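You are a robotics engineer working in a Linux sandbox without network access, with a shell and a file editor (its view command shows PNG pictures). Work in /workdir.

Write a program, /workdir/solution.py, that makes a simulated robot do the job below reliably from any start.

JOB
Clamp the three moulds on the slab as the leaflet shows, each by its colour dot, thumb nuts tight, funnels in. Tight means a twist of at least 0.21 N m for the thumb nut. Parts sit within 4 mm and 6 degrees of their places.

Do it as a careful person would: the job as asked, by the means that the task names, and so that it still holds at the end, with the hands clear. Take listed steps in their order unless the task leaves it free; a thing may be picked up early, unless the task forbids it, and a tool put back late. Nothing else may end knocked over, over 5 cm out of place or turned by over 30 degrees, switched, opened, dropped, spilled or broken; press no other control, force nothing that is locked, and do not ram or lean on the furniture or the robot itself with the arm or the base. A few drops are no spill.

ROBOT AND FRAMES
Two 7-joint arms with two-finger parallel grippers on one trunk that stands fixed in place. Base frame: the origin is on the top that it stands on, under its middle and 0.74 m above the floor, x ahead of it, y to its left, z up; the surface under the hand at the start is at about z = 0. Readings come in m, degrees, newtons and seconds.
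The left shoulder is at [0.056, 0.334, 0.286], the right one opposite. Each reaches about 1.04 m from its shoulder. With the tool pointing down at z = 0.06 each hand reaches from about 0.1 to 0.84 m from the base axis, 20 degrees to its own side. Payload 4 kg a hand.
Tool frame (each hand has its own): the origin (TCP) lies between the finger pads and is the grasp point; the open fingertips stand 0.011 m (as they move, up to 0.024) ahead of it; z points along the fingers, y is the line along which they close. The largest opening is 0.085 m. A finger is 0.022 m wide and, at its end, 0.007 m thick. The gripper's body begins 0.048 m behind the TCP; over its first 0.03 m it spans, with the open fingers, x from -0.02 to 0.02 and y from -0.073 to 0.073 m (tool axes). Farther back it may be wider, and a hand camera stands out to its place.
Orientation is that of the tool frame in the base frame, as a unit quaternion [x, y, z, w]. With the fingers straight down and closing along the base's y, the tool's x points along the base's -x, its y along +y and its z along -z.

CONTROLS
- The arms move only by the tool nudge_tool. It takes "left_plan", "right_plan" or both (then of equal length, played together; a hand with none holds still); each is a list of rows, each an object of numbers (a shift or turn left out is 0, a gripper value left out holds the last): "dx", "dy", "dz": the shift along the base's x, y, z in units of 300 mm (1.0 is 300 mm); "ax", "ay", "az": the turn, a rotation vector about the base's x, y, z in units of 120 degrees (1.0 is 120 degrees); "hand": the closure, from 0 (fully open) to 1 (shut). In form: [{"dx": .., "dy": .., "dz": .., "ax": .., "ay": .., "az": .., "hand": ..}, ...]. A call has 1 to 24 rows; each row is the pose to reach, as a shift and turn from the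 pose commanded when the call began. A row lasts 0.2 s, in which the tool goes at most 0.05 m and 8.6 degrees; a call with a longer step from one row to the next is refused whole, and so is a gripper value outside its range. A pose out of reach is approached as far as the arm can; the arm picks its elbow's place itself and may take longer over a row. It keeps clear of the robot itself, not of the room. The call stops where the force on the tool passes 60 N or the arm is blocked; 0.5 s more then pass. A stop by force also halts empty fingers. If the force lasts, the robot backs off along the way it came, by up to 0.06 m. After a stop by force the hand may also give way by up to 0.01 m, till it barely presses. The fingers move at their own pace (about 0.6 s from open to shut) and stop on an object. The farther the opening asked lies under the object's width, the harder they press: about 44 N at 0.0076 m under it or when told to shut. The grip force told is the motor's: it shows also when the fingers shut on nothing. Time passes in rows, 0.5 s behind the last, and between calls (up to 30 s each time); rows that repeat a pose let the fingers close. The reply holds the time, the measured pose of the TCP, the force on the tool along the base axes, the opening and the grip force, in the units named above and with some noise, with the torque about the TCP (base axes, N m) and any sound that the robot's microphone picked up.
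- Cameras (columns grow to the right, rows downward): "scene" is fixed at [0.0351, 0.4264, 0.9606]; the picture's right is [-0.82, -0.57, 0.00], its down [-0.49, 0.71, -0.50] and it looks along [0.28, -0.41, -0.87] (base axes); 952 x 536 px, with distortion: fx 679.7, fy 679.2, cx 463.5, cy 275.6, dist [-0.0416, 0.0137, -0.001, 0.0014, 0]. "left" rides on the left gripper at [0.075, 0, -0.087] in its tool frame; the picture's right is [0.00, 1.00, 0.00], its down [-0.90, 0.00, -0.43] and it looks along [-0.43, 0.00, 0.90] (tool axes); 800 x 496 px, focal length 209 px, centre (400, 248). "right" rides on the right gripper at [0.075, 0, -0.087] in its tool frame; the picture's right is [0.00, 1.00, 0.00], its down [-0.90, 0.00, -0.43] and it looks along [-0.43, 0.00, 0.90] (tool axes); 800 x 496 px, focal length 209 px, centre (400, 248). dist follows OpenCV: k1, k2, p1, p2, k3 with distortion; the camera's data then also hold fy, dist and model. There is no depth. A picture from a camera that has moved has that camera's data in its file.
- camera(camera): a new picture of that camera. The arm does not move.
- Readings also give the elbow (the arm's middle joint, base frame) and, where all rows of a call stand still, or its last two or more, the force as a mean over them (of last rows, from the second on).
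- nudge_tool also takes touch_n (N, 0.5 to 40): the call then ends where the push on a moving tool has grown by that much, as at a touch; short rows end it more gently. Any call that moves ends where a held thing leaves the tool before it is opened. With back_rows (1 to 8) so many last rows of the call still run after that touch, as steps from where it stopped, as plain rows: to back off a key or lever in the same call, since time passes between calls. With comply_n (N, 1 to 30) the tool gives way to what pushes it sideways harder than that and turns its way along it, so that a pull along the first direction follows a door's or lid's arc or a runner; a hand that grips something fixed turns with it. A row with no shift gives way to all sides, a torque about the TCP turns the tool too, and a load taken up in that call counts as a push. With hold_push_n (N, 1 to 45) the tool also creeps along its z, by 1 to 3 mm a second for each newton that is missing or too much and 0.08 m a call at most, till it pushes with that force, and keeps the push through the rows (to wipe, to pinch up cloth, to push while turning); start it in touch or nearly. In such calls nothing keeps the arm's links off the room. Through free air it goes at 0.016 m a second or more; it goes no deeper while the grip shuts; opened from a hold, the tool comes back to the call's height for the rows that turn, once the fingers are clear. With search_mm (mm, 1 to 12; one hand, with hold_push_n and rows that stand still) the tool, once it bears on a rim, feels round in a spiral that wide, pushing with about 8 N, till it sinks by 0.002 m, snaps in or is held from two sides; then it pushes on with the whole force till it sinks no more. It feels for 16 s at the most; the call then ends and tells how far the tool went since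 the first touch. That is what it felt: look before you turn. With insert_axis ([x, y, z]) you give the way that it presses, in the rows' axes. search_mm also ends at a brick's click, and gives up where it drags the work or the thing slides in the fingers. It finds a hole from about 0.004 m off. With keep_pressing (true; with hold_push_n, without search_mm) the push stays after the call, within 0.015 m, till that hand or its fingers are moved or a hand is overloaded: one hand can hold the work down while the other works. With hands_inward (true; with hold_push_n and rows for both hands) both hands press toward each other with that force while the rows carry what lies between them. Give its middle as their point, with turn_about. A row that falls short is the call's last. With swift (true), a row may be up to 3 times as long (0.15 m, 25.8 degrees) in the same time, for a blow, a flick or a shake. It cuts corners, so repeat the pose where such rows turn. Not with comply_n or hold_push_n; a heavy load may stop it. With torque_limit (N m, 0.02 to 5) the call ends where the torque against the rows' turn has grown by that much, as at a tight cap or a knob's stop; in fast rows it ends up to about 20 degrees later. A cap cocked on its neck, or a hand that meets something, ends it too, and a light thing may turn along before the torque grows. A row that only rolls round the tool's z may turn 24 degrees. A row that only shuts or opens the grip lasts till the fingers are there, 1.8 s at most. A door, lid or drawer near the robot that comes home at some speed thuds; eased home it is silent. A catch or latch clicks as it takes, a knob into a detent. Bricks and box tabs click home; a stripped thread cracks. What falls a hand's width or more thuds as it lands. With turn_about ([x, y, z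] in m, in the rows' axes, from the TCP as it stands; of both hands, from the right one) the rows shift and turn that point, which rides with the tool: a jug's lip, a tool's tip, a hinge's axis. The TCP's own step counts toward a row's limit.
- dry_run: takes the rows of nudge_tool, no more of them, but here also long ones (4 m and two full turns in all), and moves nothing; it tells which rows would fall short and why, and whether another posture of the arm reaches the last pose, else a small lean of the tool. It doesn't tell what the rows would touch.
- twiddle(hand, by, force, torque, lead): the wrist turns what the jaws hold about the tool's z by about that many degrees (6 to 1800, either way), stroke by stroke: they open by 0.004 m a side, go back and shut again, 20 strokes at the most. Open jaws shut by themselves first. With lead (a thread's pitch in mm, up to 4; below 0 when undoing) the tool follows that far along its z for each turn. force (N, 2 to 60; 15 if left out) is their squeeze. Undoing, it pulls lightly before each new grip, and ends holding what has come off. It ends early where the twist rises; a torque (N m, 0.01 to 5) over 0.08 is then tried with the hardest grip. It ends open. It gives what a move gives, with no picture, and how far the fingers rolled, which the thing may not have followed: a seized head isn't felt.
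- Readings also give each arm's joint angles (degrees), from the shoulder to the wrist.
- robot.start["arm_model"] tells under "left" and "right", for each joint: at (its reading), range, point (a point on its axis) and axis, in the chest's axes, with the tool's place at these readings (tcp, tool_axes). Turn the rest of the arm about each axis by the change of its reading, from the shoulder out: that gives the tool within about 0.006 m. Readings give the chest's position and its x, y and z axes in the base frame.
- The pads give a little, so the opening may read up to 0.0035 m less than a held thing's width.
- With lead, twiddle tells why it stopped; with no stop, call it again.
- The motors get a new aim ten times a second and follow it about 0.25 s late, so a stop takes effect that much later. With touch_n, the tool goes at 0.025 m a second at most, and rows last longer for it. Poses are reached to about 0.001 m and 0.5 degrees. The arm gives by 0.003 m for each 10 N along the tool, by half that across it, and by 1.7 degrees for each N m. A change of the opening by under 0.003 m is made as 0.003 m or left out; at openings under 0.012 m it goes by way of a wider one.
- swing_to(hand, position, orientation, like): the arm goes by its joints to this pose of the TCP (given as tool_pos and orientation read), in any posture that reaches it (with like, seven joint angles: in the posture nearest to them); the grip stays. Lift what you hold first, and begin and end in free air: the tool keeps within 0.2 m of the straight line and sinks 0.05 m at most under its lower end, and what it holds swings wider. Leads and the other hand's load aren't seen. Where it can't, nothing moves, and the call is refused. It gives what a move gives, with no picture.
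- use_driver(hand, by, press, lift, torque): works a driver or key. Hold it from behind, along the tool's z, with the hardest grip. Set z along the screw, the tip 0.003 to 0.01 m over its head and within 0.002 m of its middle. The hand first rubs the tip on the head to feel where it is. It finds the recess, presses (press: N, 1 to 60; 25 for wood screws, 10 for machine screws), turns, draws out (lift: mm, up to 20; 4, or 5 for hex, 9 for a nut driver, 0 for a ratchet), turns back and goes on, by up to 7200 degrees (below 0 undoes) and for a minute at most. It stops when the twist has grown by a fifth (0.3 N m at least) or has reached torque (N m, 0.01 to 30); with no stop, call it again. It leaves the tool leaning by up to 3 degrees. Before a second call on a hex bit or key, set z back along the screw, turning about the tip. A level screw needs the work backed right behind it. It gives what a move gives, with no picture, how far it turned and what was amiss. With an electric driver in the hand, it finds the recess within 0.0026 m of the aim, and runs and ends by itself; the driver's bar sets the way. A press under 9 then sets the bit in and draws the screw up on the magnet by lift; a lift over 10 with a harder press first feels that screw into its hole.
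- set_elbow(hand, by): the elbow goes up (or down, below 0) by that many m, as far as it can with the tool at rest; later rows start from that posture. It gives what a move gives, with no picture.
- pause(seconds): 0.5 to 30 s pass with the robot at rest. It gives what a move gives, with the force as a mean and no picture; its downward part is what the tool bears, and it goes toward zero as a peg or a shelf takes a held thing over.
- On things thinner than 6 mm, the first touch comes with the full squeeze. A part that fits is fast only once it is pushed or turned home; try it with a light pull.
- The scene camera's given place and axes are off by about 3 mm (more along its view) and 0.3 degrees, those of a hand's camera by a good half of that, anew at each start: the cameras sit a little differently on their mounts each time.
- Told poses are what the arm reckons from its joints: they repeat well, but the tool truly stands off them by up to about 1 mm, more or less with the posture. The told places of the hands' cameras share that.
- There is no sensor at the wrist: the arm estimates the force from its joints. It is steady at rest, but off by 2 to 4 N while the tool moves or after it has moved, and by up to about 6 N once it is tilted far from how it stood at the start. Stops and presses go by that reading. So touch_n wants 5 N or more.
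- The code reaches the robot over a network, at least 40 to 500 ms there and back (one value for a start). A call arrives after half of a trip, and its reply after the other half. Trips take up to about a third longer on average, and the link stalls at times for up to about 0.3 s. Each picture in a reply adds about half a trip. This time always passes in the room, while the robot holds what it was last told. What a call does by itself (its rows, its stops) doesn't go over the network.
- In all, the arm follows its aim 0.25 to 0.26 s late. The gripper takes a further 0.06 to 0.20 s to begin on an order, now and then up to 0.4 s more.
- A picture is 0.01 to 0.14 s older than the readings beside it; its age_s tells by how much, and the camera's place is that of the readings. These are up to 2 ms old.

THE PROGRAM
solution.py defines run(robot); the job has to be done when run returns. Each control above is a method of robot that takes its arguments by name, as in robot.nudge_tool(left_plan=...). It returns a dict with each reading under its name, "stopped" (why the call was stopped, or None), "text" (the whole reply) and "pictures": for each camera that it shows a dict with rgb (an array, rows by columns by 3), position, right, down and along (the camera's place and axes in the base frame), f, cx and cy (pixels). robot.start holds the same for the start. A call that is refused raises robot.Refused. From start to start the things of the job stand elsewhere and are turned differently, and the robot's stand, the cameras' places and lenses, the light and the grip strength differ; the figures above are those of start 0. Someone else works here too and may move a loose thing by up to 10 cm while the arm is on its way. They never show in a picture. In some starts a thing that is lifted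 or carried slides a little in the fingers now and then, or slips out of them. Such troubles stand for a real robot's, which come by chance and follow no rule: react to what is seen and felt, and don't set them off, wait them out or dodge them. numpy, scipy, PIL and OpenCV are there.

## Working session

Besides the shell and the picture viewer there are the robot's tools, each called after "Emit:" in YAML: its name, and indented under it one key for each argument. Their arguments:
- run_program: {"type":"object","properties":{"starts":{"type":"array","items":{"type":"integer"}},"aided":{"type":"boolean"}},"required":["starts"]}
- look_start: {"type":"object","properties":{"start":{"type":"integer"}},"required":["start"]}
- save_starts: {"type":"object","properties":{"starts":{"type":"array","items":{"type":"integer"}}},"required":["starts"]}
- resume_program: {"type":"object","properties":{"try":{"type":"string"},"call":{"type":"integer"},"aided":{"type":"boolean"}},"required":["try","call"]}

Start 0 reads:
clock: 0.0
left_tool_pos: [0.3939, 0.2375, 0.3117]
left_orientation: [0.0, 1.0, 0.0, 0.0]
left_contact_force: [0.0, 0.0, 0.0]
left_ft_torque: [0.0, 0.0, 0.0]
left_finger_gap: 0.0853
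left_gripper_force: 0.2
left_joint angles: [-44.2, 30.6, -91.3, 97.9, 30.8, 83.9, 129.1]
left_elbow: [0.2009, 0.4841, 0.6512]
right_tool_pos: [0.4418, -0.1273, 0.2567]
right_orientation: [0.0, 1.0, 0.0, 0.0]
right_contact_force: [0.0, 0.0, 0.0]
right_ft_torque: [0.0, 0.0, 0.0]
right_finger_gap: 0.0853
right_gripper_force: 0.0
right_joint angles: [3.9, 23.2, -34.4, 91.4, 13.8, 69.7, 139.1]
right_elbow: [0.223, -0.3259, 0.674]
chest position: [-0.0001, -0.0, 0.2857]
chest axes: [[1.0, -0.0002, 0.0], [0.0002, 1.0, 0.0], [0.0, 0.0, 1.0]]
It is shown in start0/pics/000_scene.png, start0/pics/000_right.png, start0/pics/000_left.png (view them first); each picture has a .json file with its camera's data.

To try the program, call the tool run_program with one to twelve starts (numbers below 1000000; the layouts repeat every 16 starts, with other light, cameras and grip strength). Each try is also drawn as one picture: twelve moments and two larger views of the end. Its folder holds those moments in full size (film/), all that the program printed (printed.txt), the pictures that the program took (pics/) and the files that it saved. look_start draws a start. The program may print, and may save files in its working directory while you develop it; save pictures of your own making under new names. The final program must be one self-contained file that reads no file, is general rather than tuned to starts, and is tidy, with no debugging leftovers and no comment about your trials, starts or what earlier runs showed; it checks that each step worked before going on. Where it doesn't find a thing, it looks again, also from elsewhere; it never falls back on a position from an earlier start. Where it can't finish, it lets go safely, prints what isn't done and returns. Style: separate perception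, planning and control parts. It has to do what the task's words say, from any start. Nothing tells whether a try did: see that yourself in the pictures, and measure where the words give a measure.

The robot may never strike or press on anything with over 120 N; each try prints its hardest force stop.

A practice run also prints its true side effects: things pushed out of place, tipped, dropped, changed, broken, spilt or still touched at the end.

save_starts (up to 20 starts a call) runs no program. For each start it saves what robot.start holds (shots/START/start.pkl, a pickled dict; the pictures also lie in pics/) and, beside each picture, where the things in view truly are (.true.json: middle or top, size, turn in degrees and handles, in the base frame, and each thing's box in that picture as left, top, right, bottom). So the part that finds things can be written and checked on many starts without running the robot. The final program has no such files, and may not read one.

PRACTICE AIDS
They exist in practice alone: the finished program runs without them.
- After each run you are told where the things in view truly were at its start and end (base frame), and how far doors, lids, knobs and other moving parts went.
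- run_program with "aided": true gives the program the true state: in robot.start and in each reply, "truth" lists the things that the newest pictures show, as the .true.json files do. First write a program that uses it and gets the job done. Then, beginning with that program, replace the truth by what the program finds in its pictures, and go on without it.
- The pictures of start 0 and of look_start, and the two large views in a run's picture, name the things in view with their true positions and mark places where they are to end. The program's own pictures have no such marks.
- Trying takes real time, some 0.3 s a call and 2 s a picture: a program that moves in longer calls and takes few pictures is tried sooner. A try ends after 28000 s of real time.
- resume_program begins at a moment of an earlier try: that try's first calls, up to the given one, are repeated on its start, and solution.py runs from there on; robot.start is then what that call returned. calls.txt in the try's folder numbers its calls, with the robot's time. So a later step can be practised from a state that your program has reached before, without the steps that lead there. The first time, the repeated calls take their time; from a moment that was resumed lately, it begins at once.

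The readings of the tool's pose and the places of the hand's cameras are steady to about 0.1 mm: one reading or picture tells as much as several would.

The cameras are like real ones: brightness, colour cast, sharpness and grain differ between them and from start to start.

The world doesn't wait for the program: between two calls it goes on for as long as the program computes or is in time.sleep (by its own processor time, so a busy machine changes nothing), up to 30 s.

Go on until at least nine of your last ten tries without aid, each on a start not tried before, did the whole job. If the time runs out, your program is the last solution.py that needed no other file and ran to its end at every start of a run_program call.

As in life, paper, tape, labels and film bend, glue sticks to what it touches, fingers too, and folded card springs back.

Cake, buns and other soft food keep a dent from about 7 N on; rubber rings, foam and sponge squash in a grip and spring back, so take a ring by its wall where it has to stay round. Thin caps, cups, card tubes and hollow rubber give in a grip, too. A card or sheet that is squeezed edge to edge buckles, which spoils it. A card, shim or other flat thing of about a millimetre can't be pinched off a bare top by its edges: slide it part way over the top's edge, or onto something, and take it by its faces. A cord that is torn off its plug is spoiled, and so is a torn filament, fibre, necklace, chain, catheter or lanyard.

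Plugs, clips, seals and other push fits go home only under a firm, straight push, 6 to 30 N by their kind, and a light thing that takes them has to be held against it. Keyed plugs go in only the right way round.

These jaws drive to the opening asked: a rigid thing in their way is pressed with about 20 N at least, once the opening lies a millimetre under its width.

```bash
cd /workdir; ls -laR . | head -60; nproc; free -g; python3 -c "import cv2, scipy, numpy; print(cv2.__version__, scipy.__version__, numpy.__version__)"; cat start0/pics/*.json
```

```text
.:
total 16
drwxr-xr-x  4 agent agent 4096 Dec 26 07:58 .
drwxr-xr-x 22 root  root  4096 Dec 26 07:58 ..
drwxr-xr-x  2 agent agent 4096 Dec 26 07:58 pics
drwxr-xr-x  3 agent agent 4096 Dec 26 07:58 start0

./pics:
total 8
drwxr-xr-x 2 agent agent 4096 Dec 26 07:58 .
drwxr-xr-x 4 agent agent 4096 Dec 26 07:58 ..

./start0:
total 12
drwxr-xr-x 3 agent agent 4096 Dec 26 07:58 .
drwxr-xr-x 4 agent agent 4096 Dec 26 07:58 ..
drwxr-xr-x 2 agent agent 4096 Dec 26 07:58 pics

./start0/pics:
total 1976
drwxr-xr-x 2 agent agent   4096 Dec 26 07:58 .
drwxr-xr-x 3 agent agent   4096 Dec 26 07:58 ..
-rw-r--r-- 1 agent agent    194 Jan  1  1970 000_left.json
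-rw-r--r-- 1 agent agent 601411 Jan  1  1970 000_left.png
-rw-r--r-- 1 agent agent    193 Jan  1  1970 000_right.json
-rw-r--r-- 1 agent agent 619893 Jan  1  1970 000_right.png
-rw-r--r-- 1 agent agent    276 Jan  1  1970 000_scene.json
-rw-r--r-- 1 agent agent 775095 Jan  1  1970 000_scene.png
2
               total        used        free      shared  buff/cache   available
Mem:               3           0           3           0           0           3
Swap:              0           0           0
4.12.0 1.16.1 2.3.5
{"position": [0.319, 0.2368, 0.3992], "right": [0.0009, 1.0, 0.0008], "down": [0.9026, -0.0011, 0.4307], "along": [0.4307, 0.0003, -0.9026], "f": 208.7, "cx": 400.0, "cy": 248.0, "age_s": 0.105}{"position": [0.3674, -0.1269, 0.343], "right": [0.0006, 1.0, 0.0003], "down": [0.9024, -0.0006, 0.4308], "along": [0.4308, -0.0, -0.9024], "f": 208.7, "cx": 400.0, "cy": 248.0, "age_s": 0.095}{"position": [0.0351, 0.4264, 0.9606], "right": [-0.8217, -0.5699, 0.0], "down": [-0.4939, 0.712, -0.4991], "along": [0.2844, -0.4101, -0.8665], "f": 679.7, "cx": 463.5, "cy": 275.6, "fy": 679.2, "dist": [-0.0416, 0.0137, -0.001, 0.0014, 0], "model": "radial", "age_s": 0.087}
```

View /workdir/start0/pics/000_scene.png

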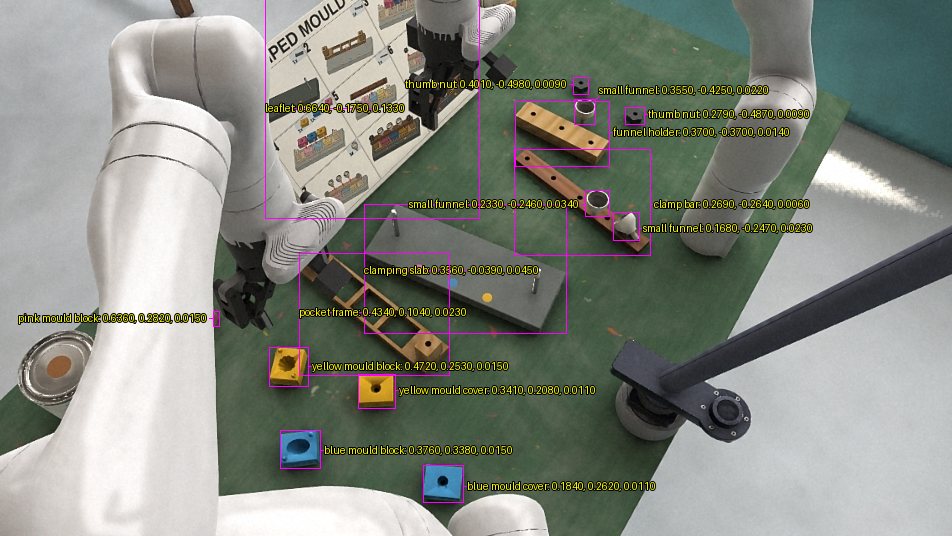

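View /workdir/start0/pics/000_right.png

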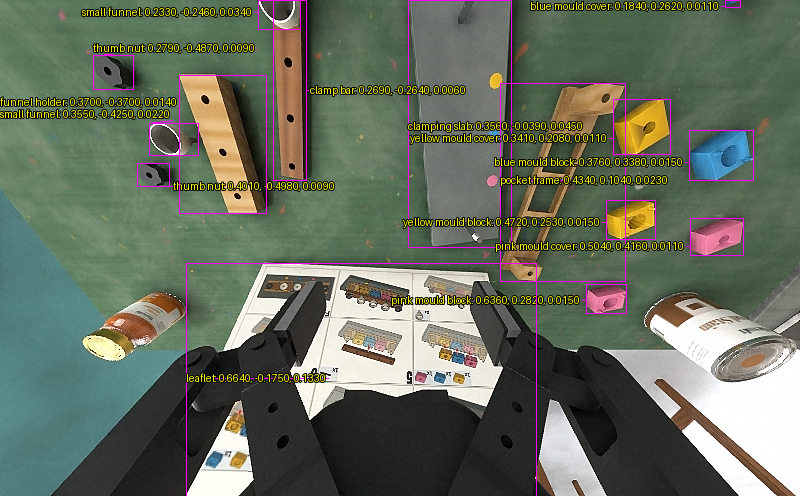

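View /workdir/start0/pics/000_left.png

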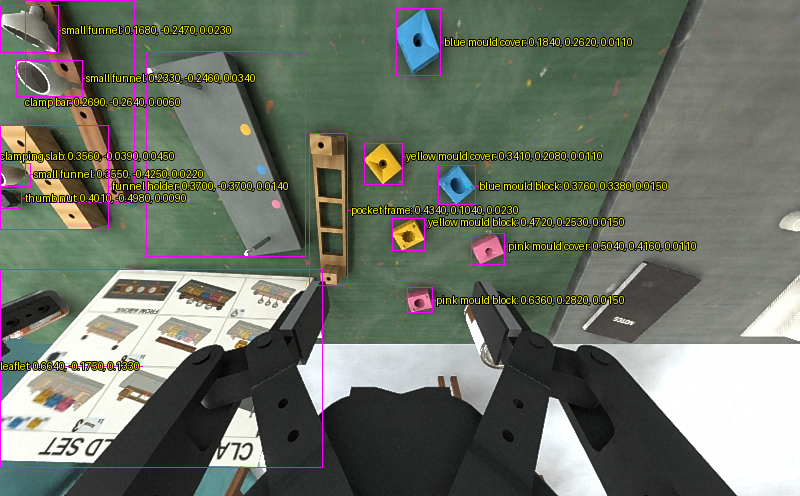

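Emit:
save_starts:
  starts: [0,1,2,3,4,5,6,7,8,9,10,11,12,13,14,15]

```text
shots/0: start.pkl, pics/000_scene.true.json, pics/000_right.true.json, pics/000_left.true.json
shots/1: start.pkl, pics/000_scene.true.json, pics/000_right.true.json, pics/000_left.true.json
shots/2: start.pkl, pics/000_scene.true.json, pics/000_right.true.json, pics/000_left.true.json
shots/3: start.pkl, pics/000_scene.true.json, pics/000_right.true.json, pics/000_left.true.json
shots/4: start.pkl, pics/000_scene.true.json, pics/000_right.true.json, pics/000_left.true.json
shots/5: start.pkl, pics/000_scene.true.json, pics/000_right.true.json, pics/000_left.true.json
shots/6: start.pkl, pics/000_scene.true.json, pics/000_right.true.json, pics/000_left.true.json
shots/7: start.pkl, pics/000_scene.true.json, pics/000_right.true.json, pics/000_left.true.json
shots/8: start.pkl, pics/000_scene.true.json, pics/000_right.true.json, pics/000_left.true.json
shots/9: start.pkl, pics/000_scene.true.json, pics/000_right.true.json, pics/000_left.true.json
shots/10: start.pkl, pics/000_scene.true.json, pics/000_right.true.json, pics/000_left.true.json
shots/11: start.pkl, pics/000_scene.true.json, pics/000_right.true.json, pics/000_left.true.json
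shots/12: start.pkl, pics/000_scene.true.json, pics/000_right.true.json, pics/000_left.true.json
shots/13: start.pkl, pics/000_scene.true.json, pics/000_right.true.json, pics/000_left.true.json
shots/14: start.pkl, pics/000_scene.true.json, pics/000_right.true.json, pics/000_left.true.json
shots/15: start.pkl, pics/000_scene.true.json, pics/000_right.true.json, pics/000_left.true.json
```

```bash
cd /workdir; ls shots/0 shots/0/pics; cat shots/0/pics/000_scene.true.json; echo; python3 -c "
import pickle
d=pickle.load(open('shots/0/start.pkl','rb'))
for k,v in d.items():
    if k=='pictures':
        for c,p in v.items(): print(c,{a:(b if a!='rgb' else b.shape) for a,b in p.items()})
    else: print(k,v)
"
```

```text
shots/0:
pics
start.pkl

shots/0/pics:
000_left.json
000_left.png
000_left.true.json
000_right.json
000_right.png
000_right.true.json
000_scene.json
000_scene.png
000_scene.true.json
{"time_s": 0.0, "things": [{"name": "clamping slab", "centre": [0.356, -0.039, 0.045], "size": [0.31, 0.11, 0.09], "yaw": -171.0, "tilt": 0, "foot_top_z": [0.0, 0.09], "box": [364, 204, 566, 333]}, {"name": "pocket frame", "centre": [0.434, 0.104, 0.023], "size": [0.276, 0.054, 0.046], "yaw": 174.0, "tilt": 0, "foot_top_z": [0.0, 0.046], "box": [299, 253, 449, 375]}, {"name": "clamp bar", "centre": [0.269, -0.264, 0.006], "size": [0.276, 0.032, 0.012], "yaw": -10.0, "tilt": 0, "foot_top_z": [0.0, 0.012], "box": [514, 149, 650, 255]}, {"name": "pink mould block", "centre": [0.636, 0.282, 0.015], "size": [0.05, 0.042, 0.03], "yaw": -74.0, "tilt": 0, "foot_top_z": [0.0, 0.03], "box": [213, 311, 219, 326]}, {"name": "pink mould cover", "centre": [0.504, 0.416, 0.011], "size": [0.05, 0.042, 0.022], "yaw": -60.0, "tilt": 0, "foot_top_z": [0.0, 0.022]}, {"name": "small funnel", "centre":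 [0.168, -0.247, 0.023], "size": [0.036, 0.036, 0.044], "yaw": -170.0, "tilt": 64, "foot_top_z": [-0.005, 0.052], "box": [613, 212, 639, 240]}, {"name": "blue mould block", "centre": [0.376, 0.338, 0.015], "size": [0.05, 0.042, 0.03], "yaw": 43.0, "tilt": 0, "foot_top_z": [0.0, 0.03], "box": [280, 430, 320, 468]}, {"name": "blue mould cover", "centre": [0.184, 0.262, 0.011], "size": [0.05, 0.042, 0.022], "yaw": 29.0, "tilt": 0, "foot_top_z": [0.0, 0.022], "box": [423, 465, 463, 502]}, {"name": "small funnel", "centre": [0.233, -0.246, 0.034], "size": [0.036, 0.036, 0.044], "yaw": -67.0, "tilt": 0, "foot_top_z": [0.012, 0.056], "box": [585, 190, 609, 216]}, {"name": "yellow mould block", "centre": [0.472, 0.253, 0.015], "size": [0.05, 0.042, 0.03], "yaw": -61.0, "tilt": 0, "foot_top_z": [0.0, 0.03], "box": [269, 347, 308, 386]}, {"name": "yellow mould cover", "centre": [0.341, 0.208, 0.011], "size": [0.05, 0.042, 0.022], "yaw": -142.0, "tilt": 0, "foot_top_z": [0.0, 0.022], "box": [358, 374, 395, 408]}, {"name": "small funnel", "centre": [0.355, -0.425, 0.022], "size": [0.036, 0.036, 0.044], "yaw": 177.0, "tilt": 0, "foot_top_z": [0.0, 0.044], "box": [574, 99, 595, 124]}, {"name": "thumb nut", "centre": [0.279, -0.487, 0.009], "size": [0.031, 0.031, 0.017], "yaw": -77.0, "tilt": 0, "foot_top_z": [0.0, 0.017], "box": [625, 107, 644, 124]}, {"name": "thumb nut", "centre": [0.401, -0.498, 0.009], "size": [0.031, 0.031, 0.017], "yaw": -122.0, "tilt": 0, "foot_top_z": [0.0, 0.017], "box": [573, 77, 588, 94]}, {"name": "leaflet", "centre": [0.664, -0.175, 0.133], "size": [0.42, 0.193, 0.265], "yaw": -93.0, "tilt": 0, "foot_top_z": [0.0, 0.265], "box": [265, -5, 479, 218]}, {"name": "funnel holder", "centre": [0.37, -0.37, 0.014], "size": [0.044, 0.17, 0.027], "yaw": -90.0, "tilt":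 0, "foot_top_z": [0.0, 0.027], "box": [515, 101, 609, 166]}]}
stopped None
text clock: 0.0
left_tool_pos: [0.3939, 0.2375, 0.3117]
left_orientation: [0.0, 1.0, 0.0, 0.0]
left_contact_force: [0.0, 0.0, 0.0]
left_ft_torque: [0.0, 0.0, 0.0]
left_finger_gap: 0.0853
left_gripper_force: 0.2
left_joint angles: [-44.2, 30.6, -91.3, 97.9, 30.8, 83.9, 129.1]
left_elbow: [0.2009, 0.4841, 0.6512]
right_tool_pos: [0.4418, -0.1273, 0.2567]
right_orientation: [0.0, 1.0, 0.0, 0.0]
right_contact_force: [0.0, 0.0, 0.0]
right_ft_torque: [0.0, 0.0, 0.0]
right_finger_gap: 0.0853
right_gripper_force: 0.0
right_joint angles: [3.9, 23.2, -34.4, 91.4, 13.8, 69.7, 139.1]
right_elbow: [0.223, -0.3259, 0.674]
chest position: [-0.0001, -0.0, 0.2857]
chest axes: [[1.0, -0.0002, 0.0], [0.0002, 1.0, 0.0], [0.0, 0.0, 1.0]]
clock 0.0
left_tool_pos [0.3939, 0.2375, 0.3117]
left_orientation [0.0, 1.0, 0.0, 0.0]
left_contact_force [0.0, 0.0, 0.0]
left_ft_torque [0.0, 0.0, 0.0]
left_finger_gap 0.0853
left_gripper_force 0.2
left_joint angles [-44.2, 30.6, -91.3, 97.9, 30.8, 83.9, 129.1]
left_elbow [0.2009, 0.4841, 0.6512]
right_tool_pos [0.4418, -0.1273, 0.2567]
right_orientation [0.0, 1.0, 0.0, 0.0]
right_contact_force [0.0, 0.0, 0.0]
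right_ft_torque [0.0, 0.0, 0.0]
right_finger_gap 0.0853
right_gripper_force 0.0
right_joint angles [3.9, 23.2, -34.4, 91.4, 13.8, 69.7, 139.1]
right_elbow [0.223, -0.3259, 0.674]
chest position [-0.0001, -0.0, 0.2857]
chest axes [[1.0, -0.0002, 0.0], [0.0002, 1.0, 0.0], [0.0, 0.0, 1.0]]
scene {'position': array([0.0351, 0.4264, 0.9606]), 'right': array([-0.8217, -0.5699,  0.    ]), 'down': array([-0.4939,  0.712 , -0.4991]), 'along': array([ 0.2844, -0.4101, -0.8665]), 'f': 679.7, 'cx': 463.5, 'cy': 275.6, 'fy': 679.2, 'dist': array([-0.0416,  0.0137, -0.001 ,  0.0014,  0.    ]), 'model': 'radial', 'age_s': 0.087, 'rgb': (536, 952, 3)}
right {'position': array([ 0.3674, -0.1269,  0.343 ]), 'right': array([6.e-04, 1.e+00, 3.e-04]), 'down': array([ 9.024e-01, -6.000e-04,  4.308e-01]), 'along': array([ 0.4308, -0.    , -0.9024]), 'f': 208.7, 'cx': 400.0, 'cy': 248.0, 'age_s': 0.095, 'rgb': (496, 800, 3)}
left {'position': array([0.319 , 0.2368, 0.3992]), 'right': array([9.e-04, 1.e+00, 8.e-04]), 'down': array([ 0.9026, -0.0011,  0.4307]), 'along': array([ 4.307e-01,  3.000e-04, -9.026e-01]), 'f': 208.7, 'cx': 400.0, 'cy': 248.0, 'age_s': 0.105, 'rgb': (496, 800, 3)}
arm_model {'left': {'at': [-44.22, 30.57, -91.34, 97.89, 30.8, 83.9, 129.06], 'range': [[-175.0, 175.0], [-126.0, 126.0], [-175.0, 175.0], [2.0, 145.0], [-175.0, 175.0], [-117.0, 117.0], [-175.0, 175.0]], 'point': [[0.06, 0.33, -0.1283], [0.0563, 0.3339, 0.0], [0.1285, 0.413, 0.1812], [0.2011, 0.4839, 0.3656], [0.3276, 0.3192, 0.3466], [0.3938, 0.2373, 0.3354], [0.3938, 0.2373, 0.1679]], 'axis': [[0.0, 0.0, -1.0], [-0.6974, 0.7167, 0.0], [0.3645, 0.3547, 0.861], [0.6333, 0.5835, -0.5084], [0.6262, -0.7724, -0.1064], [0.7768, 0.6297, 0.0008], [0.0005, 0.0006, -1.0]], 'slides': [False, False, False, False, False,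 False, False], 'tcp': [0.3938, 0.2374, 0.0259], 'tool_axes': [[-1.0, 0.0006, -0.0005], [0.0006, 1.0, 0.0006], [0.0005, 0.0006, -1.0]]}, 'right': {'at': [3.86, 23.23, -34.4, 91.36, 13.76, 69.66, 139.08], 'range': [[-175.0, 175.0], [-126.0, 126.0], [-175.0, 175.0], [2.0, 145.0], [-175.0, 175.0], [-117.0, 117.0], [-175.0, 175.0]], 'point': [[0.06, -0.33, -0.1283], [0.0604, -0.3354, 0.0], [0.1436, -0.3361, 0.1934], [0.2227, -0.3255, 0.3881], [0.3668, -0.1925, 0.3172], [0.4418, -0.1274, 0.2804], [0.4418, -0.1272, 0.113]], 'axis': [[0.0, 0.0, 1.0], [-0.0674, 0.9977, 0.0], [-0.3935, -0.0266, -0.9189], [-0.5735, 0.7883, 0.2228], [-0.709, -0.6139, 0.3471], [-0.6547, 0.7559, -0.0004], [-0.0006, -0.0001, 1.0]], 'slides': [False, False, False, False, False, False, False], 'tcp': [0.4419, -0.1272, -0.0291], 'tool_axes': [[-1.0, 0.0003, -0.0006], [0.0003, 1.0, 0.0001], [0.0006, 0.0001, -1.0]]}}
```

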